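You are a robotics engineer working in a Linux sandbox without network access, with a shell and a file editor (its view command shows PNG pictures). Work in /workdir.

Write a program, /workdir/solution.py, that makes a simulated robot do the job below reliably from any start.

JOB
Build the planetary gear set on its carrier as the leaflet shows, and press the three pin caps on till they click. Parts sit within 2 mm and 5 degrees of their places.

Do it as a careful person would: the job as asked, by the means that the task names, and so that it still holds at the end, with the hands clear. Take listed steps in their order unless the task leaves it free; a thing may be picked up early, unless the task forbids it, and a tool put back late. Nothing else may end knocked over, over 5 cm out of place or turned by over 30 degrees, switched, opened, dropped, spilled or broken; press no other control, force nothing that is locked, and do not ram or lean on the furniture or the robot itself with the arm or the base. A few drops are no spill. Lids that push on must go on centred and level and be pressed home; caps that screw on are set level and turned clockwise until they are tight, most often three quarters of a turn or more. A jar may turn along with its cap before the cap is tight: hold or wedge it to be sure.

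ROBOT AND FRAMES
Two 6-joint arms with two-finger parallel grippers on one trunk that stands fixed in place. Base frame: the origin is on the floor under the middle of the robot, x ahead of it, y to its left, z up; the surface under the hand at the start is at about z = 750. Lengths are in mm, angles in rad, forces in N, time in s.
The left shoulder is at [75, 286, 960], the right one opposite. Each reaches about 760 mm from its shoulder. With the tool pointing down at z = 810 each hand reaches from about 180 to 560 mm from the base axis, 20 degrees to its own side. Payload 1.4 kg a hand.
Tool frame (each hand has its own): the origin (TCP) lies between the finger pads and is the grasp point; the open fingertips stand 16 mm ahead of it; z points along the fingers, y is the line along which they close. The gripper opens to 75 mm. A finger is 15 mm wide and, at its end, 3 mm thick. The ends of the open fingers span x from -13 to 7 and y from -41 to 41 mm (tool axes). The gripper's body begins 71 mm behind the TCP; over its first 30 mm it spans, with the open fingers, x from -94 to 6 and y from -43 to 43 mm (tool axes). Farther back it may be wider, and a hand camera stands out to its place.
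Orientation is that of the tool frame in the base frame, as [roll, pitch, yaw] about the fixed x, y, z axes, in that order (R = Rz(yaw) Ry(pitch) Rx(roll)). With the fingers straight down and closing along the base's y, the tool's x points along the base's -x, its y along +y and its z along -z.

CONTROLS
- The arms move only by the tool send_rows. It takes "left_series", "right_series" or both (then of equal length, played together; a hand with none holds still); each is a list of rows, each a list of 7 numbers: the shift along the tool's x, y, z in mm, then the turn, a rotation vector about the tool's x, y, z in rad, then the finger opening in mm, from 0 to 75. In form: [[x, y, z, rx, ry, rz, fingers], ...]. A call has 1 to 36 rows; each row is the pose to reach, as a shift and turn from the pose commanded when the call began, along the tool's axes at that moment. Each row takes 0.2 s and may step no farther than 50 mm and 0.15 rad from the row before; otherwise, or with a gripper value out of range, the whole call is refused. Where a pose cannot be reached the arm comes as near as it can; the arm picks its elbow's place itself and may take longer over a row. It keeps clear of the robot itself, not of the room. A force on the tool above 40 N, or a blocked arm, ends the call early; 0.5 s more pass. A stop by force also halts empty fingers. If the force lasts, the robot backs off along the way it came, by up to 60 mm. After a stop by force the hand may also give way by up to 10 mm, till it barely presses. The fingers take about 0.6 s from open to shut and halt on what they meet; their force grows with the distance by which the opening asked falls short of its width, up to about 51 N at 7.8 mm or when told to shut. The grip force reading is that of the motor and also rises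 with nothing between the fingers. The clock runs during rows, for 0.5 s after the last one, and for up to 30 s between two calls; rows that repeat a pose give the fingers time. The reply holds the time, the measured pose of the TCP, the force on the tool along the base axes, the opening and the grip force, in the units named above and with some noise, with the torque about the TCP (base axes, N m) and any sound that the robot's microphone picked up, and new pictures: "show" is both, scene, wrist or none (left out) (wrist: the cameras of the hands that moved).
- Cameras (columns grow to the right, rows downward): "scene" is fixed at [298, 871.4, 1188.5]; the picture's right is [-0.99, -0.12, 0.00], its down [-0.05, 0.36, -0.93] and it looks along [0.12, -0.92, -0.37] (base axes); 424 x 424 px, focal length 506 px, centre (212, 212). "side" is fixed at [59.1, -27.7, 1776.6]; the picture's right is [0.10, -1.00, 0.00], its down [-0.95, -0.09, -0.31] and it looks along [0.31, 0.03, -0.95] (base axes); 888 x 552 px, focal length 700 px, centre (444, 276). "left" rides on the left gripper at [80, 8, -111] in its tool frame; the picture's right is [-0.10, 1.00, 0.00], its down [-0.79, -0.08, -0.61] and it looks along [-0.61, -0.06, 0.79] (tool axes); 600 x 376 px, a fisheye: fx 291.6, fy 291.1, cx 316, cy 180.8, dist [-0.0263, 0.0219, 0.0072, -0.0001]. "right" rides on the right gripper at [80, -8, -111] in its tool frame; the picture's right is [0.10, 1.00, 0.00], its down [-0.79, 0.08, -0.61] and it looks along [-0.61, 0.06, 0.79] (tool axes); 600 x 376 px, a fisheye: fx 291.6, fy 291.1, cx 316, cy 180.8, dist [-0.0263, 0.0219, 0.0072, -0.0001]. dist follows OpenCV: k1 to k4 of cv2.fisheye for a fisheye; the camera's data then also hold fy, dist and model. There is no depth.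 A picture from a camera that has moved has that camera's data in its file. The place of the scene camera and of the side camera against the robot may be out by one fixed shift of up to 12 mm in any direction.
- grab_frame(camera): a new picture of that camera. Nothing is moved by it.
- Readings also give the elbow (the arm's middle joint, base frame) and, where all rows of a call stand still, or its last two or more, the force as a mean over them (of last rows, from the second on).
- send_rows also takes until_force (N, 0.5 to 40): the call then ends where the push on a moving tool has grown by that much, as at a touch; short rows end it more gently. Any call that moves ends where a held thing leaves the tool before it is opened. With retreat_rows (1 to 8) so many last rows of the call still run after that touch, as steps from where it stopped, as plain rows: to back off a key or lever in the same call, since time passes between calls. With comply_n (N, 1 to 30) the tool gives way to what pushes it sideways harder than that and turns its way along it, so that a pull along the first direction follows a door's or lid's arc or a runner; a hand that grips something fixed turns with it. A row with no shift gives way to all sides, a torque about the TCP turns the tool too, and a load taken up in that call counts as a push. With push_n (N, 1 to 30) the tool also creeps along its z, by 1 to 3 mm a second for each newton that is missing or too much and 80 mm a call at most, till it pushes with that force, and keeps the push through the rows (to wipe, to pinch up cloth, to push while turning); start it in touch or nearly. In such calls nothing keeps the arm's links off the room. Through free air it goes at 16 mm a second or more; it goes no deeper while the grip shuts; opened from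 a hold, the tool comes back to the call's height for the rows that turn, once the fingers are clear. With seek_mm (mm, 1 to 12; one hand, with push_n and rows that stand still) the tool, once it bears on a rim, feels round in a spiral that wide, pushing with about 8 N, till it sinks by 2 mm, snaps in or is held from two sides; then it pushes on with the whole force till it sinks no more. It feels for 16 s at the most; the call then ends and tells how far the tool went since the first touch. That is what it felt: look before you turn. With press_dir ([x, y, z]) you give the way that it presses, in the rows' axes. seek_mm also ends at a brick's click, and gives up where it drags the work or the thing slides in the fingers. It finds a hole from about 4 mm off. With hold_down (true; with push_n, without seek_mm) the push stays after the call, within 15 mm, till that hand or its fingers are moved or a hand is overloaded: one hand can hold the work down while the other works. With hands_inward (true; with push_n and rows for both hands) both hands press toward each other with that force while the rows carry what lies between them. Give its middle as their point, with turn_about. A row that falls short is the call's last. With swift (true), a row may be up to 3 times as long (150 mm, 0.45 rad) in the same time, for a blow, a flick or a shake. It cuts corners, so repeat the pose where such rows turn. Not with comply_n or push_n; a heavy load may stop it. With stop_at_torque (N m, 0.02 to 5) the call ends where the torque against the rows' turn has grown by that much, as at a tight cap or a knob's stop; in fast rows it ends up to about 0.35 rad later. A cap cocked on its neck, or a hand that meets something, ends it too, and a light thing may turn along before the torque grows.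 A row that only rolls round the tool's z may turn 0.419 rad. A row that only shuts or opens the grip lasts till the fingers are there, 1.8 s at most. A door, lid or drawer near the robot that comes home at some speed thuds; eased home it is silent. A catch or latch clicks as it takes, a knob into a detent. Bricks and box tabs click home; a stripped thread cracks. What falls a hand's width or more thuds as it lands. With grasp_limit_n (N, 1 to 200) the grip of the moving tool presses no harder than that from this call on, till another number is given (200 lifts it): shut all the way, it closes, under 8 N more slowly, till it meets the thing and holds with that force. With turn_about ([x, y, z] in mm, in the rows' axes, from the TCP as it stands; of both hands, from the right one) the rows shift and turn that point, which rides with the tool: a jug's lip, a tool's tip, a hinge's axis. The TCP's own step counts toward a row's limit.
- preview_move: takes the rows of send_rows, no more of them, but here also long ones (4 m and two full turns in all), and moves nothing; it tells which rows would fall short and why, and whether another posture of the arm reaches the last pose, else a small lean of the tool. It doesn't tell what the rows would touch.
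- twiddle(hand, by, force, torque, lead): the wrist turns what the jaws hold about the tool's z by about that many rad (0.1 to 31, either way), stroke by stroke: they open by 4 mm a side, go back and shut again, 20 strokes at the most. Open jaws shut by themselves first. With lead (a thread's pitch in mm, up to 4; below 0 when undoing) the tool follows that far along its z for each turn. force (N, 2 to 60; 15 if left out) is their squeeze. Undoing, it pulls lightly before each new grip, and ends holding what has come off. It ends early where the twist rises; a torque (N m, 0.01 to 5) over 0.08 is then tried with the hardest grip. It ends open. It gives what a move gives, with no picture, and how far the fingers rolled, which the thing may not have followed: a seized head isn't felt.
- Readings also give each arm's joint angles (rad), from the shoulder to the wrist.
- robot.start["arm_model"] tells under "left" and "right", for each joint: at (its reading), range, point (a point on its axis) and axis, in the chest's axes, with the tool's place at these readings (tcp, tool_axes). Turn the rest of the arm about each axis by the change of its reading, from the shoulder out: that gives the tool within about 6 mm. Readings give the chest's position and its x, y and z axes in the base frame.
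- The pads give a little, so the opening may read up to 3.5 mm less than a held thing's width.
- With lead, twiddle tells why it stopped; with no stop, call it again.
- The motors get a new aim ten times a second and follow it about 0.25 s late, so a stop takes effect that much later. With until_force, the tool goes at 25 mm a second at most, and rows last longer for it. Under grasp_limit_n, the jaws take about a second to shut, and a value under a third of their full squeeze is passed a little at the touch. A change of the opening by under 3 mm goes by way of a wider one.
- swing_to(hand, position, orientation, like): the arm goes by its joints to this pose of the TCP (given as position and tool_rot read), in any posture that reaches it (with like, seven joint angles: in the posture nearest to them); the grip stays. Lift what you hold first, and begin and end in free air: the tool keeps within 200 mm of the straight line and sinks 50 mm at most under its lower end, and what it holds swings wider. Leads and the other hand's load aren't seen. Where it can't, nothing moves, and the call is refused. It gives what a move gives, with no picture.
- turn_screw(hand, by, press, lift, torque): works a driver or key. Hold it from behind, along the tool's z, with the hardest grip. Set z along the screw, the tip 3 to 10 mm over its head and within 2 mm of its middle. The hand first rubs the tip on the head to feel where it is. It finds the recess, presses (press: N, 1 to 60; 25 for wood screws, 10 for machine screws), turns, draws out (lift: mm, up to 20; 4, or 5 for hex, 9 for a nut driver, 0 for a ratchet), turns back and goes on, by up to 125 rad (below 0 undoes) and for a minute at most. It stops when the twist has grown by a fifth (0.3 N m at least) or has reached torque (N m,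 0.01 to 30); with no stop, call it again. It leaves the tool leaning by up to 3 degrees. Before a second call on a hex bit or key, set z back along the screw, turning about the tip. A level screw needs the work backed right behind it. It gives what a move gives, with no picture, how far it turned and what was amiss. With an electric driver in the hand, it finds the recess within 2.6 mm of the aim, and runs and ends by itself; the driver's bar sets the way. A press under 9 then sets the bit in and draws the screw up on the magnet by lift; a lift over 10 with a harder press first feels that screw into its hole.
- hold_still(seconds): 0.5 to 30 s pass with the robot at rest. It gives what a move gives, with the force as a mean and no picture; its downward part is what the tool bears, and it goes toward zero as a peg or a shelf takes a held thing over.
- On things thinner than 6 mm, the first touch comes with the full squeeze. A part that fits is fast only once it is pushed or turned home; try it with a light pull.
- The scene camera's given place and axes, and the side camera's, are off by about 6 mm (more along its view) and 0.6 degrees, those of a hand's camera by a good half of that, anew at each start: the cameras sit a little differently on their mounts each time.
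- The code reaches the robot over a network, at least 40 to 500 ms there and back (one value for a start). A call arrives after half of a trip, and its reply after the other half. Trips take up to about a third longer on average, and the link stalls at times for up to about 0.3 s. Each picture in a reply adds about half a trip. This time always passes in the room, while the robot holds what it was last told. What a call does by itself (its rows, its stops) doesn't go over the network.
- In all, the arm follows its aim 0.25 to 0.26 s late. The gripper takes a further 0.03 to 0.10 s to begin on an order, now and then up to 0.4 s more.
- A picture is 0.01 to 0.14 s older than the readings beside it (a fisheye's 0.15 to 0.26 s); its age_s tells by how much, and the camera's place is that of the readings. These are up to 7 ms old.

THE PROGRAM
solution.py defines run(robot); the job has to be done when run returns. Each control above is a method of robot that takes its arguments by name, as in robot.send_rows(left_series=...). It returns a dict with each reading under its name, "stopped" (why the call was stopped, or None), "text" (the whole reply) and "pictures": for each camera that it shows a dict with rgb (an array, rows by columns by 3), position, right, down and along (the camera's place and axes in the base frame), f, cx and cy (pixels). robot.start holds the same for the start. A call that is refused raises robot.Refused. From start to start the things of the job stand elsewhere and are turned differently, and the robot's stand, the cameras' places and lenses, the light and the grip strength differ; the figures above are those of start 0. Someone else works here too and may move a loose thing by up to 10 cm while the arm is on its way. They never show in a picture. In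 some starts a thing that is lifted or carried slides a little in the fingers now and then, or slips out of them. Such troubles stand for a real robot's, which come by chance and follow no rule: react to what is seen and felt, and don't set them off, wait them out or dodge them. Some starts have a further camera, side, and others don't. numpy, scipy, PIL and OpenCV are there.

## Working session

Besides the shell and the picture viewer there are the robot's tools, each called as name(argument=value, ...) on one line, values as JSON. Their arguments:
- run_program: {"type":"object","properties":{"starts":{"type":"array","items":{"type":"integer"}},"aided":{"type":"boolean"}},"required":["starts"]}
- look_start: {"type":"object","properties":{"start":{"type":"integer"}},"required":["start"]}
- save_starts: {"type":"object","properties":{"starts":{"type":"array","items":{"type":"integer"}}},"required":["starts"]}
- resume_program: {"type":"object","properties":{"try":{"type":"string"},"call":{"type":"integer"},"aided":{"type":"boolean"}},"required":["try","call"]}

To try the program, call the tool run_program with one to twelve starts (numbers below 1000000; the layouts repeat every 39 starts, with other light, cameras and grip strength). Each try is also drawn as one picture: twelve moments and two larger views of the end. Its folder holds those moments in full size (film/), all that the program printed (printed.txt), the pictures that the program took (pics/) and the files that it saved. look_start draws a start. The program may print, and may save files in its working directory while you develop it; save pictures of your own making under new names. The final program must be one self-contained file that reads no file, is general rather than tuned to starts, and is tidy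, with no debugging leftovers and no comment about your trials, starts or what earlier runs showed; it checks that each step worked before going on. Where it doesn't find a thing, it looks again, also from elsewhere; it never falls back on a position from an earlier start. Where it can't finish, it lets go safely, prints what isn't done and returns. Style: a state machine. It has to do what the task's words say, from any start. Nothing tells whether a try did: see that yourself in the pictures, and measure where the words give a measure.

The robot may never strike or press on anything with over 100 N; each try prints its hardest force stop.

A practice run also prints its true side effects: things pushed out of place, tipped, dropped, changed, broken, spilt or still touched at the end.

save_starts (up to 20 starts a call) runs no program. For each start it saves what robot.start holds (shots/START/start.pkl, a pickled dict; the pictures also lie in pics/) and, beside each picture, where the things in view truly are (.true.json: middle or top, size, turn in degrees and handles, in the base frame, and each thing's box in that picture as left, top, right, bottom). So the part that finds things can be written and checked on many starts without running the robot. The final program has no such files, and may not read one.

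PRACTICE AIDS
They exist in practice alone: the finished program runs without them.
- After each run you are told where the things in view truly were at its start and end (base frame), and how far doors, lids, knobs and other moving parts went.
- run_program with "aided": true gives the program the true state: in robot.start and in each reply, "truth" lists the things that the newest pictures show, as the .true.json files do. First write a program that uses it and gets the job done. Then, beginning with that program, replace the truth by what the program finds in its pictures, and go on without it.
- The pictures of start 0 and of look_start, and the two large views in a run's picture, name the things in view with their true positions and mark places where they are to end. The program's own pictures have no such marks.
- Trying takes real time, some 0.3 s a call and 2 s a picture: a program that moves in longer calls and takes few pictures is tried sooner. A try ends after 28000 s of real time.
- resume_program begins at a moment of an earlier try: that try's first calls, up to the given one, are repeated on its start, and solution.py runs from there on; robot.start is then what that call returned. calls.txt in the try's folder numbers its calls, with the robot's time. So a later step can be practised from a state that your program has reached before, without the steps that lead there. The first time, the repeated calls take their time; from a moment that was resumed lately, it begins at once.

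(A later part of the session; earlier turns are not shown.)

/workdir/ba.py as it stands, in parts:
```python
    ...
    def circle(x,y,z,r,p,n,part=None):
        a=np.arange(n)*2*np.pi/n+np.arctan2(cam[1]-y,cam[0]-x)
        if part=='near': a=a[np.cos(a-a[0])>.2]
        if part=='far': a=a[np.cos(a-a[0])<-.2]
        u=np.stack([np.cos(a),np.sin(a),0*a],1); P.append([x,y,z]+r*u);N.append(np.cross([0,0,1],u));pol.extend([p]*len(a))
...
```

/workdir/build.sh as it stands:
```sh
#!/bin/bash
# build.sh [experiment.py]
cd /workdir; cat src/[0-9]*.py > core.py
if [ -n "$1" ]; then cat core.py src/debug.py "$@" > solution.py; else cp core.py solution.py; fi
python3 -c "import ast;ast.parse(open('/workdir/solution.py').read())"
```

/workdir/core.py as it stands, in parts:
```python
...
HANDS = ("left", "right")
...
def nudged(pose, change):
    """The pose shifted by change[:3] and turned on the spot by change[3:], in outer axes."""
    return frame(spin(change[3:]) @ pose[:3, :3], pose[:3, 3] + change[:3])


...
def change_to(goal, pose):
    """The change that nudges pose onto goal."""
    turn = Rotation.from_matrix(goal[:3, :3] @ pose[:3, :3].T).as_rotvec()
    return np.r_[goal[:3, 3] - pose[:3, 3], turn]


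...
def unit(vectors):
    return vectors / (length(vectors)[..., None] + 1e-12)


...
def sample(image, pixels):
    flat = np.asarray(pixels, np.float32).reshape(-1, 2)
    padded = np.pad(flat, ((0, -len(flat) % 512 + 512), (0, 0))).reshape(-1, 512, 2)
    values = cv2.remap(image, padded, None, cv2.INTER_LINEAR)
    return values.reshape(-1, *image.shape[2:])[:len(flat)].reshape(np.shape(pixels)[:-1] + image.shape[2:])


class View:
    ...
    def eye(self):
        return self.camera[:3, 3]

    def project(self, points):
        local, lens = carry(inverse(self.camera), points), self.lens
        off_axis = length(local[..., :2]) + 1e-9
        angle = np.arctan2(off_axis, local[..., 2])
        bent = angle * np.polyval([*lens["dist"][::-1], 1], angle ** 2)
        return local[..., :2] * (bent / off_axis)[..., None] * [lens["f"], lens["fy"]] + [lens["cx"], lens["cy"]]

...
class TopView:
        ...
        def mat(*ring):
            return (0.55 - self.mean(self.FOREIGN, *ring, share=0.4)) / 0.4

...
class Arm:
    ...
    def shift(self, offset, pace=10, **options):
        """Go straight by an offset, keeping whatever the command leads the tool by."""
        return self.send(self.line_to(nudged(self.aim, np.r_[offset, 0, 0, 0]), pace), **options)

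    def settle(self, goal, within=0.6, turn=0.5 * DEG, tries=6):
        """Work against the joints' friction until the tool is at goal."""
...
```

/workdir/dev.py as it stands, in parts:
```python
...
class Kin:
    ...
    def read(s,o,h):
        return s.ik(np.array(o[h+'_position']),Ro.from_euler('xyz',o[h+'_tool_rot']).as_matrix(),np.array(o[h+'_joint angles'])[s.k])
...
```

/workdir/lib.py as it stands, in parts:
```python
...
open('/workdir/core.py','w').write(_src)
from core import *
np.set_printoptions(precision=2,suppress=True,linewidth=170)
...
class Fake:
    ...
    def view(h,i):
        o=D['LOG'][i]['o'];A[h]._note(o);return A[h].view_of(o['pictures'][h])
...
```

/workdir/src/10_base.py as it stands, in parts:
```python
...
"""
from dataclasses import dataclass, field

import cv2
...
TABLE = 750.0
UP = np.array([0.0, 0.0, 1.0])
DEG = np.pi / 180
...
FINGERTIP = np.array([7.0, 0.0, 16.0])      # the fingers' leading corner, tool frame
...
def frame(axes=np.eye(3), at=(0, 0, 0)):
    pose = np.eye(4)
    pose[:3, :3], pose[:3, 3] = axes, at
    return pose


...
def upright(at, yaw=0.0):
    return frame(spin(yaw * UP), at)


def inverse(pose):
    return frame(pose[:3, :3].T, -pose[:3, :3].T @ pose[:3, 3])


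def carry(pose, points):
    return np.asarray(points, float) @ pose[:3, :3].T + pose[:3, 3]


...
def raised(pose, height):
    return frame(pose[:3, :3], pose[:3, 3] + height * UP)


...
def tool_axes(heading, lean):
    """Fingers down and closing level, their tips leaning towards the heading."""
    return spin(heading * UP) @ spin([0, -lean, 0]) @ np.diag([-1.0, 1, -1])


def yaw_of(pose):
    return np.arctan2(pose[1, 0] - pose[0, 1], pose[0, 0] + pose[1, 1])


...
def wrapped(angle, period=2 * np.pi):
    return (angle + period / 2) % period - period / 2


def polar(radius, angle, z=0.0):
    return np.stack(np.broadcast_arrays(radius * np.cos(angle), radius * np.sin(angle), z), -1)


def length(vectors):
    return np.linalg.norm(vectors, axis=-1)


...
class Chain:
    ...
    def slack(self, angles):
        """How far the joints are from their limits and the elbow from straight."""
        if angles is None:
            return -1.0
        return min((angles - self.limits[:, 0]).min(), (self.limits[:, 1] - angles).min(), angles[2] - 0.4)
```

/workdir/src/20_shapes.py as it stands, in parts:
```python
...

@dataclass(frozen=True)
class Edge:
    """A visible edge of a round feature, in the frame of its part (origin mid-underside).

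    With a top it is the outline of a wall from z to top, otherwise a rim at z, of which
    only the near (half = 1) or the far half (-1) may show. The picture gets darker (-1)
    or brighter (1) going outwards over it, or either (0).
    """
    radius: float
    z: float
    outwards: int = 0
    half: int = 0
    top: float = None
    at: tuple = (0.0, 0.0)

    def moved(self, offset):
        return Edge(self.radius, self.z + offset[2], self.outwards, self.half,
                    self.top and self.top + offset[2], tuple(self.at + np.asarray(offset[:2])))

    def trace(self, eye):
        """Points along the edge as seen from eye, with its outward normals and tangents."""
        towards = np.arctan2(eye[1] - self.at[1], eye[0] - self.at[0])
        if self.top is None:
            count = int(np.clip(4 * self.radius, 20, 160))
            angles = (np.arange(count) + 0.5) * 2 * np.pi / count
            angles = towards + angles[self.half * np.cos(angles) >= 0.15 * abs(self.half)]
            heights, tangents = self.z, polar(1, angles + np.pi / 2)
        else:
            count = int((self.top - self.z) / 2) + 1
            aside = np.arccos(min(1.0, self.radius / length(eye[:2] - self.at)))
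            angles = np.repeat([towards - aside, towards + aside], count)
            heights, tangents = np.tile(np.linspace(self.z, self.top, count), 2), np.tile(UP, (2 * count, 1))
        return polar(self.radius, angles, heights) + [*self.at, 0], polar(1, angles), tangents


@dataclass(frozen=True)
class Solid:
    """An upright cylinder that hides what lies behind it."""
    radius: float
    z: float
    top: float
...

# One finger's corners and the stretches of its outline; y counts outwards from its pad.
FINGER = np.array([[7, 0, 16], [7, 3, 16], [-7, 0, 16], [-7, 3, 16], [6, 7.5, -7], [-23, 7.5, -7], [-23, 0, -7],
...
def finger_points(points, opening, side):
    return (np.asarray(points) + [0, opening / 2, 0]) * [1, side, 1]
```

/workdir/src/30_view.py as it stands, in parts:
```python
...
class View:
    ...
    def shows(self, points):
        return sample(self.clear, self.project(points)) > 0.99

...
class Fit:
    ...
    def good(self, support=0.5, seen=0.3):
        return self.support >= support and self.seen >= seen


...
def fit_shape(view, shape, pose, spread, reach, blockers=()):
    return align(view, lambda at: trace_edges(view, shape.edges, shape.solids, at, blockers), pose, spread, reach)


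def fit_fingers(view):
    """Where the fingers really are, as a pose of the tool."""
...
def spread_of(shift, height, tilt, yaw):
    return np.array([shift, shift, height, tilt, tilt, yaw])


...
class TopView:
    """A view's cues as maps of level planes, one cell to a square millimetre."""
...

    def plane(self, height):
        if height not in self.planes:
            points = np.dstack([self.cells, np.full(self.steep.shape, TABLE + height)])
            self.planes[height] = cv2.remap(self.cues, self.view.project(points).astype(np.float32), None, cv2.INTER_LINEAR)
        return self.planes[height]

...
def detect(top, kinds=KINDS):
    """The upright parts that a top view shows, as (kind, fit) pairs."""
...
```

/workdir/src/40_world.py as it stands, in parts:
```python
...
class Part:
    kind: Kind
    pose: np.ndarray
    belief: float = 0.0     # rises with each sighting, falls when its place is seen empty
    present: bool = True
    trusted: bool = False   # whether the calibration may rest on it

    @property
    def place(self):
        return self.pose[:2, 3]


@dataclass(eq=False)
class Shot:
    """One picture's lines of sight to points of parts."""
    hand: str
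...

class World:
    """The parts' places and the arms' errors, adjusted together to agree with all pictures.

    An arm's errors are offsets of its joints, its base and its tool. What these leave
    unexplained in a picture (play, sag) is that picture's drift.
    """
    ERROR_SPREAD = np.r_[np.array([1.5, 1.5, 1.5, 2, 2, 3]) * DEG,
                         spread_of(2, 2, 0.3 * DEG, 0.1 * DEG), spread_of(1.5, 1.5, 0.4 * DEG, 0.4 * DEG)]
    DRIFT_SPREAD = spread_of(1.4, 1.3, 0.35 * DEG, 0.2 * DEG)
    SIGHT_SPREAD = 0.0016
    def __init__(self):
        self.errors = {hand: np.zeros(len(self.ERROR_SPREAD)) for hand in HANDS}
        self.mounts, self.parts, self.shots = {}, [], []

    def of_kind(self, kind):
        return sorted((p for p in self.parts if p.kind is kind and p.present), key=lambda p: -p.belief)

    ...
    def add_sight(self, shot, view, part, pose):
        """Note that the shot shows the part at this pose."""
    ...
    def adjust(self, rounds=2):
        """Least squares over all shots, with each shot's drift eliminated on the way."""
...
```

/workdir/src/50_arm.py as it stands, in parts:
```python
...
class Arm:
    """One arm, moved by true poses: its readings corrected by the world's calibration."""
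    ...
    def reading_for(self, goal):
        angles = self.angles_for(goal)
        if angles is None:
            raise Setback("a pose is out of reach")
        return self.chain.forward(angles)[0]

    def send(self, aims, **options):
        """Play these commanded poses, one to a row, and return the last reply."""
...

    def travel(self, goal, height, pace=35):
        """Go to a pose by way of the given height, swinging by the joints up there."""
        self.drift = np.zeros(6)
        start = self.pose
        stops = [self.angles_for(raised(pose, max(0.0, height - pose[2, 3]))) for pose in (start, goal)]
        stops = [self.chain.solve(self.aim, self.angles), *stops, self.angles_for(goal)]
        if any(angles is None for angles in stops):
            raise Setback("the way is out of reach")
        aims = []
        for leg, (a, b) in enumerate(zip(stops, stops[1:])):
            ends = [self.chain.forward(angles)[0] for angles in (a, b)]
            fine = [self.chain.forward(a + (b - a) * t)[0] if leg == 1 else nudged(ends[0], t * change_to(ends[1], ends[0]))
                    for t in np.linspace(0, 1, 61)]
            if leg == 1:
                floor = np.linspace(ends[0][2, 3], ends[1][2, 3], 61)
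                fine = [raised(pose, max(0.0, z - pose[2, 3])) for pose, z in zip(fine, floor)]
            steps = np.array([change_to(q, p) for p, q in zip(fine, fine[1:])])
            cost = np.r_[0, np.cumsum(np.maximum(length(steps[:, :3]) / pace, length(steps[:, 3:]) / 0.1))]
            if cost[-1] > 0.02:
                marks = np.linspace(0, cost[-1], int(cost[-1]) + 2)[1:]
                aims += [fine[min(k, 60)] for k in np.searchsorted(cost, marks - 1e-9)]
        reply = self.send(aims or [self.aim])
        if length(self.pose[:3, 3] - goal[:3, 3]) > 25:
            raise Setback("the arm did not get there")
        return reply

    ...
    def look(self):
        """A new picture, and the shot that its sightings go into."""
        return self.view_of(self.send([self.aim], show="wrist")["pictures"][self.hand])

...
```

```bash
cd /workdir && python3 - <<'E'
import re
s=open('src/20_shapes.py').read()
a=s.index('@dataclass(frozen=True)\nclass Solid');b=s.index('# One finger')
s=s[:a]+'''@dataclass(frozen=True)
class Solid:
    """An upright cylinder or tube that hides what lies behind it and is in the fingers' way."""
    radius: float
    z: float
    top: float
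    inner: float = -np.inf
    at: tuple = (0.0, 0.0)

    def moved(self, offset):
        return Solid(self.radius, self.z + offset[2], self.top + offset[2], self.inner,
                     tuple(self.at + np.asarray(offset[:2])))

    def hides(self, points, eye):
        """Which points it hides from eye; those on its own surface get no margin."""
        sight, centre = eye - points, self.at - points[:, :2]
        margin = np.where(length(centre) > self.radius + 1.5, 1.0, -1.0)
        enter, leave = ((z - points[:, 2]) / sight[:, 2] for z in (self.z - margin, self.top + margin))
        enter = np.maximum(enter, 0)
        closest = np.clip((centre * sight[:, :2]).sum(1) / (sight[:, :2] ** 2).sum(1), enter, leave)
        near, *ends = (length(centre - along[:, None] * sight[:, :2]) for along in (closest, enter, leave))
        return (points[:, 2] < self.top - 0.6) & (near < self.radius + margin) & (np.maximum(*ends) > self.inner)

    def clearance(self, points):
        distance = length(points[:, :2] - self.at)
        return np.maximum(np.maximum(distance - self.radius, self.inner - distance), points[:, 2] - self.top).min()


@dataclass(frozen=True)
class Hold:
    """How a part is gripped."""
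    width: float
    tips: float             # height of the fingertips over the part's underside
    aside: float = 0.0      # distance of the grip from the part's axis


@dataclass(frozen=True)
class Kind:
    name: str
    count: int
    radius: float
    height: float
    edges: tuple
    solids: tuple = ()
    hold: Hold = None
    folds: int = 0          # teeth or arms


def at_pins(*features, reach=1.0):
    return tuple(f.moved(pin * reach) for pin in PINS for f in features)


PINS = polar(33.0, np.arange(3) * 2 * np.pi / 3)
DISC_HEIGHT = 30.0          # of the carrier's face, the origin of its frame, over the table
PIN_TOP, POST_TOP = 35.0, 26.0

CARRIER = Kind("carrier", 1, 85, PIN_TOP,
               (Edge(58.1, 0, -1), Edge(10.9, 1.7), Edge(6, 4, top=23), Edge(6, 24.6, half=1), Edge(4.6, POST_TOP))
               + at_pins(Edge(4.9, 2, top=20), Edge(4.9, 0, 1, 1), Edge(4, 24.5, top=32), Edge(4, 33.8, half=1),
                         Edge(2.8, PIN_TOP)),
               (Solid(85, -30, -20), Solid(58, -20, -5), Solid(6, 0, POST_TOP))
               + at_pins(Solid(4.9, 0, 22), Solid(4, 22, PIN_TOP)))
WASHER = Kind("washer", 3, 12, 2,
              (Edge(11.8, 2, 0, -1), Edge(11.8, 0.3, 0, 1), Edge(5.5, 2, 0, 1), Edge(5.5, 0.3, 0, -1)),
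              (Solid(12, 0, 0.8),), Hold(24, 0))
BEARING = Kind("bearing", 3, 8, 20,
               (Edge(8, 20, -1), Edge(5.1, 19.6, 1), Edge(7.9, 0, 0, 1), Edge(7.9, 2, top=17)),
               (Solid(8, 0, 20),), Hold(16, 7))
SUN = Kind("sun", 1, 20, 46,
           (Edge(11, 46), Edge(6.2, 46, 1), Edge(11, 22, top=44), Edge(11, 20, 0, 1)),
           (Solid(19.5, 0, 20), Solid(11, 20, 46)), Hold(22, 28), folds=18)
PLANET = Kind("planet", 3, 16.5, 20, (Edge(8.2, 19.6, 1),), (Solid(16.5, 0, 20),), Hold(32.5, 7), folds=15)
RING = Kind("ring", 1, 57, 19, (Edge(56.9, 19, -1), Edge(57, 0, 0, 1)), (Solid(57, 0, 19, 46),), Hold(10, 5, 52), folds=48)
SPIDER = Kind("spider", 1, 43, 16,
              (Edge(16, 16, -1), Edge(11.3, 16, 1)) + at_pins(Edge(4.1, 4, 1)),
              (Solid(16, 0, 16),) + at_pins(Solid(10, 0, 4)) + at_pins(Solid(10, 0, 4), reach=0.65), Hold(32, 6), folds=3)
CAP = Kind("cap", 3, 8, 11, (Edge(8, 11, 0, -1), Edge(8, 0, 0, 1), Edge(8, 1.5, top=9.5)), (Solid(8, 0, 11),), Hold(16, 3))
KINDS = (CARRIER, RING, SPIDER, SUN, PLANET, WASHER, BEARING, CAP)


@dataclass(frozen=True)
class Step:
    """One part's place on the carrier, and the height at which it first meets something there."""
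    kind: Kind
    seat: tuple
    entry: float


def on_pins(kind, z, entry):
    return tuple(Step(kind, tuple(pin + z * UP), entry) for pin in PINS)


LEAFLET = (*on_pins(WASHER, 0, PIN_TOP), *on_pins(BEARING, 2, PIN_TOP), Step(SUN, (0, 0, 2), POST_TOP),
           *on_pins(PLANET, 2, PIN_TOP), Step(RING, (0, 0, 0), 22), Step(SPIDER, (0, 0, 22.5), 48),
           *on_pins(CAP, 26.5, PIN_TOP))

'''+s[b:]+'''

def hand_points(opening):
    """Points on the fingers, the gripper's body and its camera, in the tool frame."""
    finger = []
    for z in (16, 11, 6, 1, -4, -9, -15, -22, -30, -39, -48, -58):
        back, thick = np.interp(z, [-66, -45, -14, 16], [-55, -50, -28, -7]), np.interp(z, [-48, -35, -4, 16], [26, 19, 6.5, 3])
        finger += [(x, y, z) for x in np.linspace(back, 7, int((7 - back) / 6) + 1) for y in (0, thick)]
    body = [(x, y, -70) for x in np.linspace(-94, 6, 6) for y in np.linspace(-50, 50, 6)]
    camera = [(x, y, z) for x in (40, 68, 94) for y in (-22, 0, 22) for z in (-99, -126)]
    return np.vstack([finger_points(finger, opening, -1), finger_points(finger, opening, 1), body, camera])
'''
open('src/20_shapes.py','w').write(s)
E
cat > src/60_plan.py <<'E'


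# ---------------------------------------------------------------- choosing a grip

LEANS = np.arange(0, 51, 10) * DEG
STAND_FRONT, STAND_TOP = 145.0, 862.0      # the slab that carries the arms
CARRY_HEIGHT = 852.0                       # nothing on the table reaches so high
FINGER_ROOM = 5.0                          # gap on either side of a part between open fingers


@dataclass(frozen=True)
class Grip:
    """A way of standing the hand over an upright part."""
    kind: Kind
    lean: float
    heading: float
    side: int = 0           # on which side of the tool the axis of a part gripped aside lies
    cost: float = 0.0

    def pose(self, part_pose):
        """The tool's pose; the part's axis crosses the pads where they reach lowest."""
        hold, axes = self.kind.hold, tool_axes(self.heading, self.lean)
        overlap = min(3.0, 0.75 * (self.kind.height - hold.tips))
        slope = np.tan(self.lean) + 1e-6
        ahead = np.clip(overlap * (1 / slope - slope) / 2, 0, 7)
        corner = part_pose[:3, 3] + carry(upright([0, 0, 0], self.heading), [-ahead, -self.side * hold.aside, hold.tips])
        return frame(axes, corner - axes @ FINGERTIP)

    @property
    def carry_height(self):
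        """The tool's height at which both it and the part clear everything."""
        return CARRY_HEIGHT + self.pose(np.eye(4))[2, 3]


def crowding(world, points, obstacles):
    """A cost for hand points that come close to parts, to the stand or to anything else on the table."""
    gaps = [solid.clearance(carry(inverse(part.pose), points)) for part in obstacles for solid in part.kind.solids]
    gaps.append(np.maximum(points[:, 0] - STAND_FRONT, points[:, 2] - STAND_TOP).min() - 6)
    gaps.append(max(-2.0, world.mat.clearance(points)))
    return float(np.sum(np.maximum(0, 1 - np.array(gaps) / 7) ** 2) * 4 + 50 * (min(gaps[:-1]) < 0.5))


def grips_at(arm, kind, part_pose, lean, side, headings, obstacles):
    """The grips at a place that the arm can reach, the roomiest first."""
    points = hand_points(kind.hold.width + 2 * FINGER_ROOM)
    near = [part for part in obstacles if length(part.place - part_pose[:2, 3]) < part.kind.radius + 170]
    out = part_pose[:3, 3] - arm.chain.base
    grips = []
    for heading in headings:
        askew = abs(wrapped(heading - np.arctan2(out[1], out[0])))
        if askew < 105 * DEG:
            grip = Grip(kind, lean, heading, side)
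            cost = crowding(arm.world, carry(grip.pose(part_pose), points), near) + 0.3 * askew ** 2
            grips.append(replace(grip, cost=cost))
    for grip in sorted(grips, key=lambda grip: grip.cost):
        pose = grip.pose(part_pose)
        if grip.cost < 40 and arm.slack(pose) > 0.1 and arm.slack(raised(pose, grip.carry_height + 12 - pose[2, 3])) > 0.04:
            yield grip


@dataclass
class Route:
    """How one arm takes a part from where it is to a goal."""
    arm: Arm
    pick: Grip
    put: Grip
    goal: np.ndarray

    @property
    def cost(self):
        return self.pick.cost + self.put.cost + (self.pick.lean / (18 * DEG)) ** 2


def plan_route(arm, part, goal, turned, leans=LEANS):
    """The best route for a part to the goal pose, or None. With turned, the goal's turn matters."""
    world, kind, routes = arm.world, part.kind, []
    obstacles = [other for other in world.standing() if other is not part]
    around = np.arange(0, 360, 10) * DEG
    for lean, side in product(leans, (-1, 1) if kind.hold.aside else (0,)):
        if routes and min(route.cost for route in routes) < (lean / (18 * DEG)) ** 2:
            break
        for pick in islice(grips_at(arm, kind, part.pose, lean, side, around, obstacles), 12 if turned else 1):
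            headings = pick.heading + yaw_of(goal) - yaw_of(part.pose) + np.arange(3) * 2 * np.pi / 3 if turned else around
            routes += [Route(arm, pick, put, goal)
                       for put in islice(grips_at(arm, kind, goal, lean, side, headings, obstacles), 1)]
    return min(routes, key=lambda route: route.cost, default=None)
E
python3 - <<'E'
s=open('/workdir/src/10_base.py').read()
s=s.replace("from dataclasses import dataclass, field\n","from dataclasses import dataclass, field, replace\nfrom itertools import islice, product\n")
open('/workdir/src/10_base.py','w').write(s)
s=open('/workdir/src/40_world.py').read()
s=s.replace('''class World:
''','''class Mat:
    """Where the table has been seen bare. Anything else is taken to be the higher the wider it is."""
    CELL = 2.0
    CORNER = np.array([120.0, -560.0])

    def __init__(self):
        steps = np.meshgrid(np.arange(340), np.arange(560), indexing="ij")
        self.cells = np.dstack([self.CORNER + self.CELL * np.stack(steps, -1), np.full(steps[0].shape, TABLE)])
        self.bare = np.zeros(steps[0].shape, bool)
        self.room = self.depth = np.zeros(self.bare.shape, np.float32)

    def note(self, view, cues):
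        foreign, _, _, clear = cv2.split(cv2.remap(cues, view.project(self.cells).astype(np.float32), None, cv2.INTER_LINEAR))
        near = length(self.cells - view.eye) < min(380.0, 2 * (view.eye[2] - TABLE))
        self.bare |= near & (cv2.blur(foreign + 1 - clear, (3, 3)) < 0.42)

    def refresh(self, parts):
        """Work out the distances to and into what is neither bare mat nor one of these parts."""
        known = self.bare.astype(np.uint8)
        for part in parts:
            row, column = np.round((part.place - self.CORNER) / self.CELL).astype(int)
            cv2.circle(known, (int(column), int(row)), int((part.kind.radius + 5) / self.CELL), 1, -1)
        known = cv2.morphologyEx(known, cv2.MORPH_CLOSE, np.ones((3, 3), np.uint8))
        self.room, self.depth = (self.CELL * cv2.distanceTransform(mask, cv2.DIST_L2, 3) for mask in (known, 1 - known))

    def at(self, layer, points):
        return sample(layer, (points[..., 1::-1] - self.CORNER[::-1]) / self.CELL)

    def clearance(self, points):
        above = points[:, 2] - TABLE - 12 - 1.4 * np.minimum(self.at(self.depth, points), 60)
        return np.maximum(self.at(self.room, points) + 3 - self.at(self.depth, points), above).min()


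class World:
''')
s=s.replace('''        self.mounts, self.parts, self.shots = {}, [], []
''','''        self.mounts, self.parts, self.shots, self.mat = {}, [], [], Mat()

    def standing(self):
        return [part for part in self.parts if part.present]
''')
open('/workdir/src/40_world.py','w').write(s)
E
cat > src/debug.py <<'E'


# ---- development hooks
import pickle, time, io, os
LOG = []
np.set_printoptions(precision=2, suppress=True, linewidth=170)
class Spy:
    def __init__(s, r): s.r = r; s.start = r.start; s.Refused = r.Refused; s.n = 0
    def __getattr__(s, name):
        f = getattr(s.r, name)
        def call(**kw):
            o = f(**kw); s.n += 1
            LOG.append(dict(name=name, kw=kw, o=o, n=s.n))
            extra = [l for l in o.get('text', '').split('\n') if not l.startswith(('time:', 'left_', 'right_', 'chest', 'left joints', 'right joints')) and l.strip()]
            if extra: print('   [%d]' % s.n, {k: v for k, v in kw.items() if 'series' not in k}, ' | '.join(extra)[:500])
            return o
        return call
def _names():
    g = globals(); d = {id(v): k for k, v in g.items() if isinstance(v, (type, Kind)) and k[0] != '_' and getattr(v, '__module__', __name__) == __name__}
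    d.update({id(s): ('step', i) for i, s in enumerate(LEAFLET)}); return d
def dump(obj, path):
    names = _names()
    class P(pickle.Pickler):
        def persistent_id(s, o):
            if isinstance(o, Spy): return 'ROBOT'
            return names.get(id(o))
    with open(path, 'wb') as f: P(f, 2).dump(obj)
def load(path, robot=None):
    class U(pickle.Unpickler):
        def persistent_load(s, k):
            if k == 'ROBOT': return robot
            if isinstance(k, tuple): return LEAFLET[k[1]]
            return globals()[k]
    return U(open(path, 'rb')).load()
VIEWS = []
def keep(tag, view, *items):
    """Remember a view with the shapes fitted in it."""
    VIEWS.append(dict(tag=tag, lens=view.lens, tool=view.tool.copy(), mount=view.mount, opening=view.opening, items=list(items), n=LOG[-1]['n'] if LOG else 0))
def save(**kw): dump(dict(LOG=LOG, VIEWS=VIEWS, **kw), 'log.pkl')
E
sed -i "s#^from core import \*#from core import *\nexec(open('/workdir/src/debug.py').read())#" lib.py; ./build.sh; python3 -c "import lib"
```

```text
(no output)
```

```bash
cd /workdir && python3 - <<'E'
s=open('src/40_world.py').read()
s=s.replace('''    trusted: bool = False   # whether the calibration may rest on it
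''','''    trusted: bool = False   # whether the calibration may rest on it
    shape: Kind = None      # its kind's, together with what has been built onto it

    def __post_init__(self):
        self.shape = self.kind

    def build_on(self, step):
        self.shape = replace(self.shape, edges=self.shape.edges + tuple(e.moved(step.seat) for e in step.kind.edges),
                             solids=self.shape.solids + tuple(s.moved(step.seat) for s in step.kind.solids))
''')
open('src/40_world.py','w').write(s)
s=open('src/60_plan.py').read()
s=s.replace("for solid in part.kind.solids]","for solid in part.shape.solids]")
open('src/60_plan.py','w').write(s)
s=open('src/50_arm.py').read()
s=s.replace('''    def travel(self''','''    def creep(self, goal, steer=True, step=4.0, press=3.5):
        """Lower the tool to goal in short steps, until the command has gone press mm past a stop.

        Returns how far above goal the tool is. Without steer it leaves the sides to what guides it.
        """
        wanted, lag = self.reading_for(goal), 0.0
        while lag < press:
            miss, height = change_to(wanted, self.reading), self.reading[2, 3]
            if miss[2] > -0.5:
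                break
            change = miss * (0.7 if steer and lag < 1.5 else 0.0)
            change[2] = -min(step, max(1.2, -miss[2]))
            if self.send([nudged(self.aim, change)])["stopped"]:
                break
            lag = max(0.0, lag - change[2] - (height - self.reading[2, 3]))
            note("creep", change_to(self.reading, wanted)[:3], change_to(self.reading, wanted)[3:] / DEG, "lead", change_to(self.aim, self.reading)[:3], "lag %.1f" % lag, self.force)
        return self.reading[2, 3] - wanted[2, 3]

    def travel(self''')
open('src/50_arm.py','w').write(s)
E
cat > src/55_scout.py <<'E'


# ---------------------------------------------------------------- looking around

SAFE_HEIGHT = 885.0         # of the empty tool while it travels


def viewpoint(arm, eye, heading, lean):
    axes = tool_axes(heading, lean)
    return frame(axes, eye - axes @ arm.world.mounts[arm.hand][:3, 3])


def vantage(arm, target, distance, askew=0.0, leans=range(0, 41, 5)):
    """The tool pose with the steepest view of a point that the arm can reach, or None."""
    out = target - arm.chain.base
    heading = np.arctan2(out[1], out[0]) + askew
    for lean in np.array(leans) * DEG:
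        slant = lean + 23 * DEG
        pose = viewpoint(arm, target - distance * polar(np.sin(slant), heading, -np.cos(slant)), heading, lean)
        pose = raised(pose, max(0.0, SAFE_HEIGHT - 30 - pose[2, 3]))
        if min(arm.slack(pose), arm.slack(raised(pose, max(0.0, SAFE_HEIGHT - pose[2, 3])))) > 0.08:
            return pose
    return None


def top_view(view):
    """The top view of the piece of table that a view shows best."""
    height = view.eye[2] - TABLE
    ahead = unit(view.camera[:2, 2])
    return TopView(view, view.eye[:2] + 0.65 * height * ahead, int(min(0.95 * height, 240)))


def track_carrier(view, carrier, blockers=(), reach=8):
    spread = spread_of(4, 3, 1 * DEG, 1.5 * DEG)
    return fit_shape(view, carrier.shape, carrier.pose, spread, reach, blockers)


def learn_from(arm, view, shot):
    """Adjust map and calibration to a new shot, and take its drift as the arm's."""
    world = arm.world
    world.shots.append(shot)
    world.adjust()
    if any(part.trusted for part, _, _ in shot.sights):
        arm.drift = shot.drift
    view.tool = arm.pose


def observe(arm):
    """Take a picture and bring the map up to date with it. Returns the parts that it shows."""
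    world = arm.world
    view, shot = arm.look()
    top, carrier, shown = top_view(view), world.of_kind(CARRIER)[0], []
    fit = track_carrier(view, carrier)
    items = []
    if fit.good(0.5, 0.3):
        world.add_sight(shot, view, carrier, fit.pose)
        items.append((carrier.shape, fit.pose, "%.2f" % fit.support))
    for kind, fit in detect(top, KINDS[1:]):
        if length(fit.pose[:2, 3] - carrier.place) < 80:
            continue
        items.append((kind, fit.pose, "%s %.2f" % (kind.name[:3], fit.support)))
        gate = 5 + 0.035 * length(fit.pose[:3, 3] - view.eye)
        part = next((p for p in world.of_kind(kind) if length(p.place - fit.pose[:2, 3]) < gate), None)
        if part is None:
            part = Part(kind, upright([*fit.pose[:2, 3], TABLE], yaw_of(fit.pose)))
            world.parts.append(part)
        else:
            part.trusted = True
        world.add_sight(shot, view, part, fit.pose)
        shown.append(part)
    keep("observe", view, *items)
    for part in world.standing():
        weight = min(2.0, (280 / length(part.pose[:3, 3] - view.eye)) ** 2)
        if part in shown:
            part.belief = min(part.belief + weight, 4.0)
        elif part is not carrier and top.would_show(part):
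            part.belief -= 0.6 * weight
            part.present = part.belief > 0
    learn_from(arm, view, shot)
    world.mat.note(view, top.cues)
    return shown
E
python3 - <<'E'
s=open('/workdir/src/30_view.py').read()
s=s.replace('''    def plane(self, height):''','''    def would_show(self, part):
        rim = carry(part.pose, polar(part.kind.radius + 8, np.arange(8) * np.pi / 4, [[0], [part.kind.height]]))
        return bool(self.view.shows(rim).all() and length(part.place - self.view.eye[:2]) < 1.1 * (self.view.eye[2] - TABLE))

    def plane(self, height):''')
open('/workdir/src/30_view.py','w').write(s)
E
cat >> src/debug.py <<'E'
NOTES = []
def note(*a, show=False):
    t = ' '.join(str(x) for x in a); t = '%d %s' % (LOG[-1]['n'] if LOG else 0, t)
    with open('notes.txt', 'a') as f: f.write(t + '\n')
    if show: print(t)
def say(*a): note(*a, show=True)
E
cat > e2.py <<'E'

def calibrate(world, arms):
    carrier = None
    for hand in HANDS:
        arm = arms[hand]; offsets = []
        target = np.array([420, 65, 780.]) if carrier is None else carrier.pose[:3, 3]
        for k, (distance, askew, leans) in enumerate(((330, 0, range(0, 41, 5)), (250, 0, range(0, 41, 5)), (240, 50, range(0, 41, 5)), (240, -50, range(0, 41, 5)), (250, 20, (30, 40)), (250, -20, (25, 35)))):
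            pose = vantage(arm, target, distance, askew * DEG, leans)
            if pose is None: note('no vantage', hand, k); continue
            arm.travel(pose, SAFE_HEIGHT + 30)
            view, shot = arm.look()
            fingers = fit_fingers(view)
            if fingers.support > 0.55: offsets.append((inverse(view.tool) @ fingers.pose)[:3, 3])
            found = detect(TopView(view, target[:2], 200 if k == 0 else 130), [CARRIER])
            note('calib', hand, k, [(f.pose[:3, 3], f.support) for _, f in found], fingers.support)
            if not found: keep('nocarrier', view); continue
            fit = found[0][1]; keep('calib', view, (CARRIER, fit.pose, '%.2f' % fit.support))
            if carrier is None:
                carrier = Part(CARRIER, upright([*fit.pose[:2, 3], 780], yaw_of(fit.pose)), 9, trusted=True); world.parts.append(carrier)
            world.add_sight(shot, view, carrier, fit.pose); learn_from(arm, view, shot); target = carrier.pose[:3, 3]
        world.mounts[hand] = inverse(frame(at=np.median(offsets, 0))) @ arm.given_mount
        world.adjust(); say('mount', hand, np.median(offsets, 0), np.std(offsets, 0), len(offsets))
        for y in ((60, 240, 420) if hand == 'left' else (0, -160, -330)):
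            for x, lean in ((150, 0), (255, 0), (350, 8), (395, 25)):
                pose = viewpoint(arm, np.array([x, y, 1000.]), 0, lean * DEG)
                if arm.slack(pose) > 0.05: arm.travel(pose, SAFE_HEIGHT); observe(arm)
        park(arm)
def park(arm):
    s = 1 if arm.hand == 'left' else -1
    arm.travel(frame(tool_axes(s * 30 * DEG, 10 * DEG), [280, s * 420, 1000]), 950)
def run(robot):
    robot = Spy(robot); world = World(); arms = {h: Arm(robot, h, world) for h in HANDS}
    try:
        t = time.time(); park(arms['right']); calibrate(world, arms)
        for p in sorted(world.standing(), key=lambda p: p.kind.name): say(p.kind.name, p.pose[:3, 3], '%.1f' % p.belief)
        dump((world, arms), 'ck_%d.pkl' % robot.n); say('real', time.time() - t)
    finally: save()
E
./build.sh e2.py
```

```text
(no output)
```

run_program(starts=[0])

```text
start 0: the program ran to its end; ended at 147 s after 71 calls; force stops 0; side effects: none; picture: runs/007_start0/film.png
truly, at the start (base frame, mm): pinion washer middle [392.0, -83.0, 751.0], turned -99.0 degrees; needle bearing middle [504.0, -131.0, 760.0], turned -38.0 degrees; planet pinion middle [560.0, -246.0, 760.0], turned -79.0 degrees; pinion washer middle [463.0, -180.0, 751.0], turned -120.0 degrees; needle bearing middle [204.0, -126.0, 760.0], turned -5.0 degrees; planet pinion middle [211.0, -218.0, 760.0], turned -166.0 degrees; pinion washer middle [326.0, -234.0, 751.0], turned -86.0 degrees; needle bearing middle [500.0, 2.0, 760.0], turned 76.0 degrees; planet pinion middle [256.0, -78.0, 760.0], turned -106.0 degrees; sun pinion middle [239.0, 54.0, 773.0], turned -108.0 degrees; ring gear middle [416.0, 252.0, 759.0], turned 133.0 degrees; carrier spider middle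 [247.0, 291.0, 758.0], turned 2.0 degrees; pin cap middle [388.0, -160.0, 755.0], turned 136.0 degrees; pin cap middle [307.0, 70.0, 755.0], turned -159.0 degrees; pin cap middle [287.0, 125.0, 755.0], turned -6.0 degrees; planet carrier middle [395.0, 65.0, 786.0], turned -90.0 degrees
truly, at the end (base frame, mm): pinion washer middle [392.0, -83.0, 751.0], turned -99.0 degrees; needle bearing middle [504.0, -131.0, 760.0], turned -38.0 degrees; planet pinion middle [560.0, -246.0, 760.0], turned -79.0 degrees; pinion washer middle [463.0, -180.0, 751.0], turned -120.0 degrees; needle bearing middle [204.0, -126.0, 760.0], turned -5.0 degrees; planet pinion middle [211.0, -218.0, 760.0], turned -166.0 degrees; pinion washer middle [326.0, -234.0, 751.0], turned -86.0 degrees; needle bearing middle [500.0, 2.0, 760.0], turned 76.0 degrees; planet pinion middle [256.0, -78.0, 760.0], turned -106.0 degrees; sun pinion middle [239.0, 54.0, 773.0], turned -108.0 degrees; ring gear middle [416.0, 252.0, 759.0], turned 133.0 degrees; carrier spider middle [247.0, 291.0, 758.0], turned 2.0 degrees; pin cap middle [388.0, -160.0, 755.0], turned 136.0 degrees; pin cap middle [307.0, 70.0, 755.0], turned -159.0 degrees; pin cap middle [287.0, 125.0, 755.0], turned -6.0 degrees; red plug middle [260.0, -412.0, 758.0], turned 0.0 degrees
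13 mount left [-1.79  0.13  0.97] [0.1  0.06 0.26] 6
50 mount right [-2.86 -0.73  0.17] [0.17 0.08 0.17] 6
71 bearing [ 212.32 -122.19  750.  ] 3.7
71 bearing [505.88   8.85 750.  ] 4.0
71 bearing [ 511.66 -124.44  750.  ] 4.0
71 cap [312.4   74.54 750.  ] 4.0
71 cap [ 217.33 -133.15  750.  ] 0.5
71 cap [290.97 128.8  750.  ] 4.0
71 cap [ 395.73 -154.55  750.  ] 3.6
71 cap [512.19   7.05 750.  ] 3.5
71 cap [ 520.49 -121.57  750.  ] 4.0
71 cap [275.77 294.92 750.  ] 1.7
71 cap [459.36 287.4  750.  ] 0.5
71 cap [264.83  71.88 750.  ] 0.2
71 cap [ 157.18 -535.39  750.  ] 0.7
71 cap [ 399.95 -393.19  750.  ] 0.6
71 cap [ 156.91 -518.55  750.  ] 0.8
71 cap [398.08 -84.05 750.  ] 0.2
71 cap [ 272.39 -402.27  750.  ] 1.2
71 carrier [400.1   70.46 780.  ] 9.0
71 planet [263.06 -74.18 750.  ] 4.0
71 planet [ 219.91 -214.43  750.  ] 2.8
71 planet [255.47  77.73 750.  ] 0.6
71 planet [605.81  15.72 750.  ] 0.5
71 planet [ 570.41 -239.79  750.  ] 1.6
71 ring [418.42 257.27 750.  ] 3.6
71 spider [240.45 294.05 750.  ] 2.0
71 sun [244.05  57.94 750.  ] 4.0
71 washer [398.96 -78.21 750.61] 3.6
71 washer [ 335.31 -229.08  750.87] 2.1
71 washer [ 472.33 -171.54  750.  ] 0.8
71 real 120.03591632843018
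```

```bash
cd /workdir && cat > e3.py <<'E'

def park(arm):
    s = 1 if arm.hand == 'left' else -1
    arm.travel(frame(tool_axes(s * 30 * DEG, 10 * DEG), [280, s * 420, 1000]), 950)

def pick(route, part):
    arm, grip, kind = route.arm, route.pick, part.kind
    arm.order = kind.hold.width + 2 * FINGER_ROOM
    hover = kind.height - kind.hold.tips + 16
    arm.travel(raised(grip.pose(part.pose), hover), SAFE_HEIGHT)
    view, shot = arm.look()
    fit = fit_shape(view, kind, part.pose, spread_of(4, 1.0, 0.5 * DEG, 3 * DEG), 10)
    keep('pre ' + kind.name, view, (kind, fit.pose, '%.2f' % fit.support))
    say('pregrasp', kind.name, change_to(fit.pose, part.pose)[:3], fit.support, fit.seen, 'arm off', change_to(arm.pose, raised(grip.pose(part.pose), hover))[:3])
    seen = upright([*fit.pose[:2, 3], TABLE], yaw_of(fit.pose))
    goal = grip.pose(seen)
    arm.creep(raised(goal, hover - 9), step=5)
    arm.settle(raised(goal, hover - 10), within=1.0, turn=1 * DEG)
    if kind is WASHER:
        left = arm.creep(raised(goal, -6), press=3.0) - 6
        say('table touched at', left)
        arm.shift([0, 0, 2.0])
    else:
        arm.creep(goal, step=5)
    before = arm.pose
    arm.grip(0)
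    held = inverse(arm.pose) @ seen
    say('gripped', arm.opening, 'at', change_to(before, goal)[:3], 'moved', change_to(arm.pose, before)[:3], 'held', held[:3, 3])
    held[1, 3] = grip.side * kind.hold.aside
    part.present = False
    return held

def measure(arm, kind, held, carrier):
    view, shot = arm.look()
    inhand = fit_shape(view, kind, view.tool @ held, spread_of(2, 1.0, 2 * DEG, 2 * DEG), 6)
    fit = track_carrier(view, carrier, [(inhand.pose, kind.solids)])
    keep('place ' + kind.name, view, (kind, inhand.pose, '%.2f' % inhand.support), (carrier.shape, fit.pose, '%.2f' % fit.support))
    new = inverse(view.tool) @ inhand.pose
    say('measure held', change_to(new, held)[:3], change_to(new, held)[3:] / DEG, '%.2f %.2f' % (inhand.support, inhand.seen), 'carrier', change_to(fit.pose, carrier.pose)[:3], change_to(fit.pose, carrier.pose)[3:] / DEG, '%.2f %.2f' % (fit.support, fit.seen))
    true = carrier.pose @ inverse(fit.pose) @ view.tool
    arm.drift = arm.drift + change_to(true, view.tool)
    return new

def place(route, step, held, carrier):
    arm, kind = route.arm, step.kind
    def goal(height):
        seat = carry(carrier.pose, step.seat) + height * UP
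        axes = tool_axes(route.put.heading, route.put.lean)
        return frame(axes, seat - axes @ held[:3, 3])
    entry = step.entry - step.seat[2]
    arm.travel(goal(entry + 18), route.put.carry_height)
    first = held
    held = measure(arm, kind, first, carrier)
    arm.creep(goal(entry + 5), step=5)
    arm.settle(goal(entry + 4))
    held = measure(arm, kind, first, carrier)
    say('off by', change_to(arm.pose, goal(entry + 4))[:3])
    arm.settle(goal(entry + 3))
    arm.creep(goal(entry - 2), step=2.5)
    left = arm.creep(goal(-3), steer=False) - 3
    say('lowered to', left, change_to(arm.pose, goal(0))[:3], arm.force)
    if left > 2:
        down = arm.pose[:3, :3].T @ -UP
        arm.send([arm.aim] * 2, push_n=8, seek_mm=4, press_dir=list(map(float, down)))
        say('after seek', change_to(arm.pose, goal(0))[:3], arm.force)
        arm.aim = arm.reading
    measure(arm, kind, held, carrier)
    arm.grip(kind.hold.width + 8)
    arm.shift([0, 0, 25 + entry], pace=8)
    carrier.build_on(step)
    view, shot = arm.look()
    fit = track_carrier(view, carrier)
    keep('after ' + kind.name, view, (carrier.shape, fit.pose, '%.2f' % fit.support))

def run(robot):
    robot = Spy(robot); world, arms = load(CK, robot); robot.n = int(CK.split('_')[-1][:-4])
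    try:
        carrier = world.of_kind(CARRIER)[0]
        for p in world.standing():
            if p.kind is CAP and (p.belief < 3 or p.place[0] > 450) or p.kind is PLANET and p.belief < 1: p.present = False
        for index in STEPS:
            step = LEAFLET[index]; t = time.time()
            world.mat.refresh(world.standing())
            goal = carrier.pose @ upright(step.seat)
            routes = [(plan_route(arm, part, goal, step.kind is SPIDER), part) for part in world.of_kind(step.kind) for arm in arms.values()]
            route, part = min((r for r in routes if r[0]), key=lambda r: r[0].cost)
            say('STEP', index, step.kind.name, part.place, route.arm.hand, 'lean %.0f pick %.0f put %.0f' % (route.pick.lean / DEG, route.pick.heading / DEG, route.put.heading / DEG), 'costs %.1f %.1f' % (route.pick.cost, route.put.cost), 'took %.1f' % (time.time() - t))
            for arm in arms.values():
                if arm is not route.arm and abs(arm.pose[1, 3]) < 380: park(arm)
            held = pick(route, part)
            place(route, step, held, carrier)
            dump((world, arms), 'ck_%d.pkl' % robot.n)
    finally: save()
E
cat > cfg.py <<'E'
CK='/workdir/runs/007_start0/ck_71.pkl'; STEPS=range(0,7)
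E
./build.sh e3.py cfg.py
```

```text
(no output)
```

resume_program(try="runs/007_start0", call=71)

```text
start 0: the program crashed; ended at 209 s after 39 calls; force stops 0; side effects: planet carrier is still touched; picture: runs/008_start0/film.png
truly, at the start (base frame, mm): pinion washer middle [392.0, -83.0, 751.0], turned -99.0 degrees; needle bearing middle [504.0, -131.0, 760.0], turned -38.0 degrees; planet pinion middle [560.0, -246.0, 760.0], turned -79.0 degrees; pinion washer middle [463.0, -180.0, 751.0], turned -120.0 degrees; needle bearing middle [204.0, -126.0, 760.0], turned -5.0 degrees; planet pinion middle [211.0, -218.0, 760.0], turned -166.0 degrees; pinion washer middle [326.0, -234.0, 751.0], turned -86.0 degrees; needle bearing middle [500.0, 2.0, 760.0], turned 76.0 degrees; planet pinion middle [256.0, -78.0, 760.0], turned -106.0 degrees; sun pinion middle [239.0, 54.0, 773.0], turned -108.0 degrees; ring gear middle [416.0, 252.0, 759.0], turned 133.0 degrees; carrier spider middle [247.0, 291.0, 758.0], turned 2.0 degrees; pin cap middle [388.0, -160.0, 755.0], turned 136.0 degrees; pin cap middle [307.0, 70.0, 755.0], turned -159.0 degrees; pin cap middle [287.0, 125.0, 755.0], turned -6.0 degrees; planet carrier middle [395.0, 65.0, 786.0], turned -90.0 degrees
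truly, at the end (base frame, mm): pinion washer middle [392.0, -83.0, 751.0], turned -99.0 degrees; needle bearing middle [504.0, -131.0, 760.0], turned -38.0 degrees; planet pinion middle [560.0, -246.0, 760.0], turned -79.0 degrees; pinion washer middle [424.0, 82.0, 801.0], turned -93.0 degrees; needle bearing middle [204.0, -126.0, 760.0], turned -5.0 degrees; planet pinion middle [211.0, -218.0, 760.0], turned -166.0 degrees; pinion washer middle [326.0, -234.0, 751.0], turned -86.0 degrees; needle bearing middle [500.0, 2.0, 760.0], turned 76.0 degrees; planet pinion middle [256.0, -78.0, 760.0], turned -106.0 degrees; sun pinion middle [239.0, 54.0, 773.0], turned -108.0 degrees; ring gear middle [416.0, 252.0, 759.0], turned 133.0 degrees; carrier spider middle [247.0, 291.0, 758.0], turned 2.0 degrees; pin cap middle [388.0, -160.0, 755.0], turned 136.0 degrees; pin cap middle [307.0, 70.0, 755.0], turned -159.0 degrees; pin cap middle [287.0, 125.0, 755.0], turned -6.0 degrees; planet carrier middle [395.0, 65.0, 786.0], turned -90.0 degrees
0 STEP 0 washer [ 472.33 -171.54] right lean 20 pick 20 put 50 costs 0.0 0.3 took 1.3
73 pregrasp washer [ 1.01 -0.94 -1.04] 0.7301587301587301 1.0 arm off [ 3.06 -0.71  4.61]
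79 table touched at 1.4057351630051471
81 gripped 22.6 at [-0.89 -0.71  1.75] moved [2.5  0.01 0.09] held [ 7.16  1.32 17.89]
83 measure held [-2.4  -0.09  0.39] [ 0.55  2.24 -0.23] 0.67 0.81 carrier [-0.14  1.01  0.84] [ 0.17 -0.11 -0.11] 0.74 0.80
89 measure held [-2.18 -0.2   0.62] [ 0.34 -0.09 -0.12] 0.70 0.86 carrier [0.55 0.15 0.38] [ 0.06 -0.   -0.04] 0.74 0.78
89 off by [-0.31 -0.48 -1.65]
94 lowered to 28.516101257699233 [ 0.6   1.42 28.65] [0.1 0.5 0.7]
   [95] {'push_n': 8, 'seek_mm': 4, 'press_dir': [0.3519593015137901, 0.0023848592510926966, 0.93601226622533]} the right tool went since the first touch: [0.3, -0.1, -0.1]
95 after seek [ 1.89 -0.24 21.02] [-7.3 -5.8  8.9]
96 measure held [-0.1   0.39  0.13] [ 1.07  0.12 -0.39] 0.52 0.86 carrier [ 0.69 -0.63 -1.73] [-0.19 -0.01 -0.06] 0.73 0.83
99 STEP 1 washer [398.96 -78.21] right lean 10 pick 30 put 110 costs 0.0 0.6 took 0.8
101 pregrasp washer [ 1.63  0.58 -1.34] 0.7288135593220338 0.9365079365079365 arm off [  3.87  -3.16 -16.88]
107 table touched at 8.218984261802802
109 gripped 0.0 at [2.64 1.19 8.97] moved [-0.1 -0.1  0. ] held [ 7.42  0.34 25.01]
Traceback (most recent call last):
  File "solution.py", line 1193, in run
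    place(route, step, held, carrier)
    ~~~~~^^^^^^^^^^^^^^^^^^^^^^^^^^^^
  File "solution.py", line 1153, in place
    arm.travel(goal(entry + 18), route.put.carry_height)
    ~~~~~~~~~~^^^^^^^^^^^^^^^^^^^^^^^^^^^^^^^^^^^^^^^^^^
  File "solution.py", line 875, in travel
    raise Setback("the arm did not get there")
<run_path>.Setback: the arm did not get there
```

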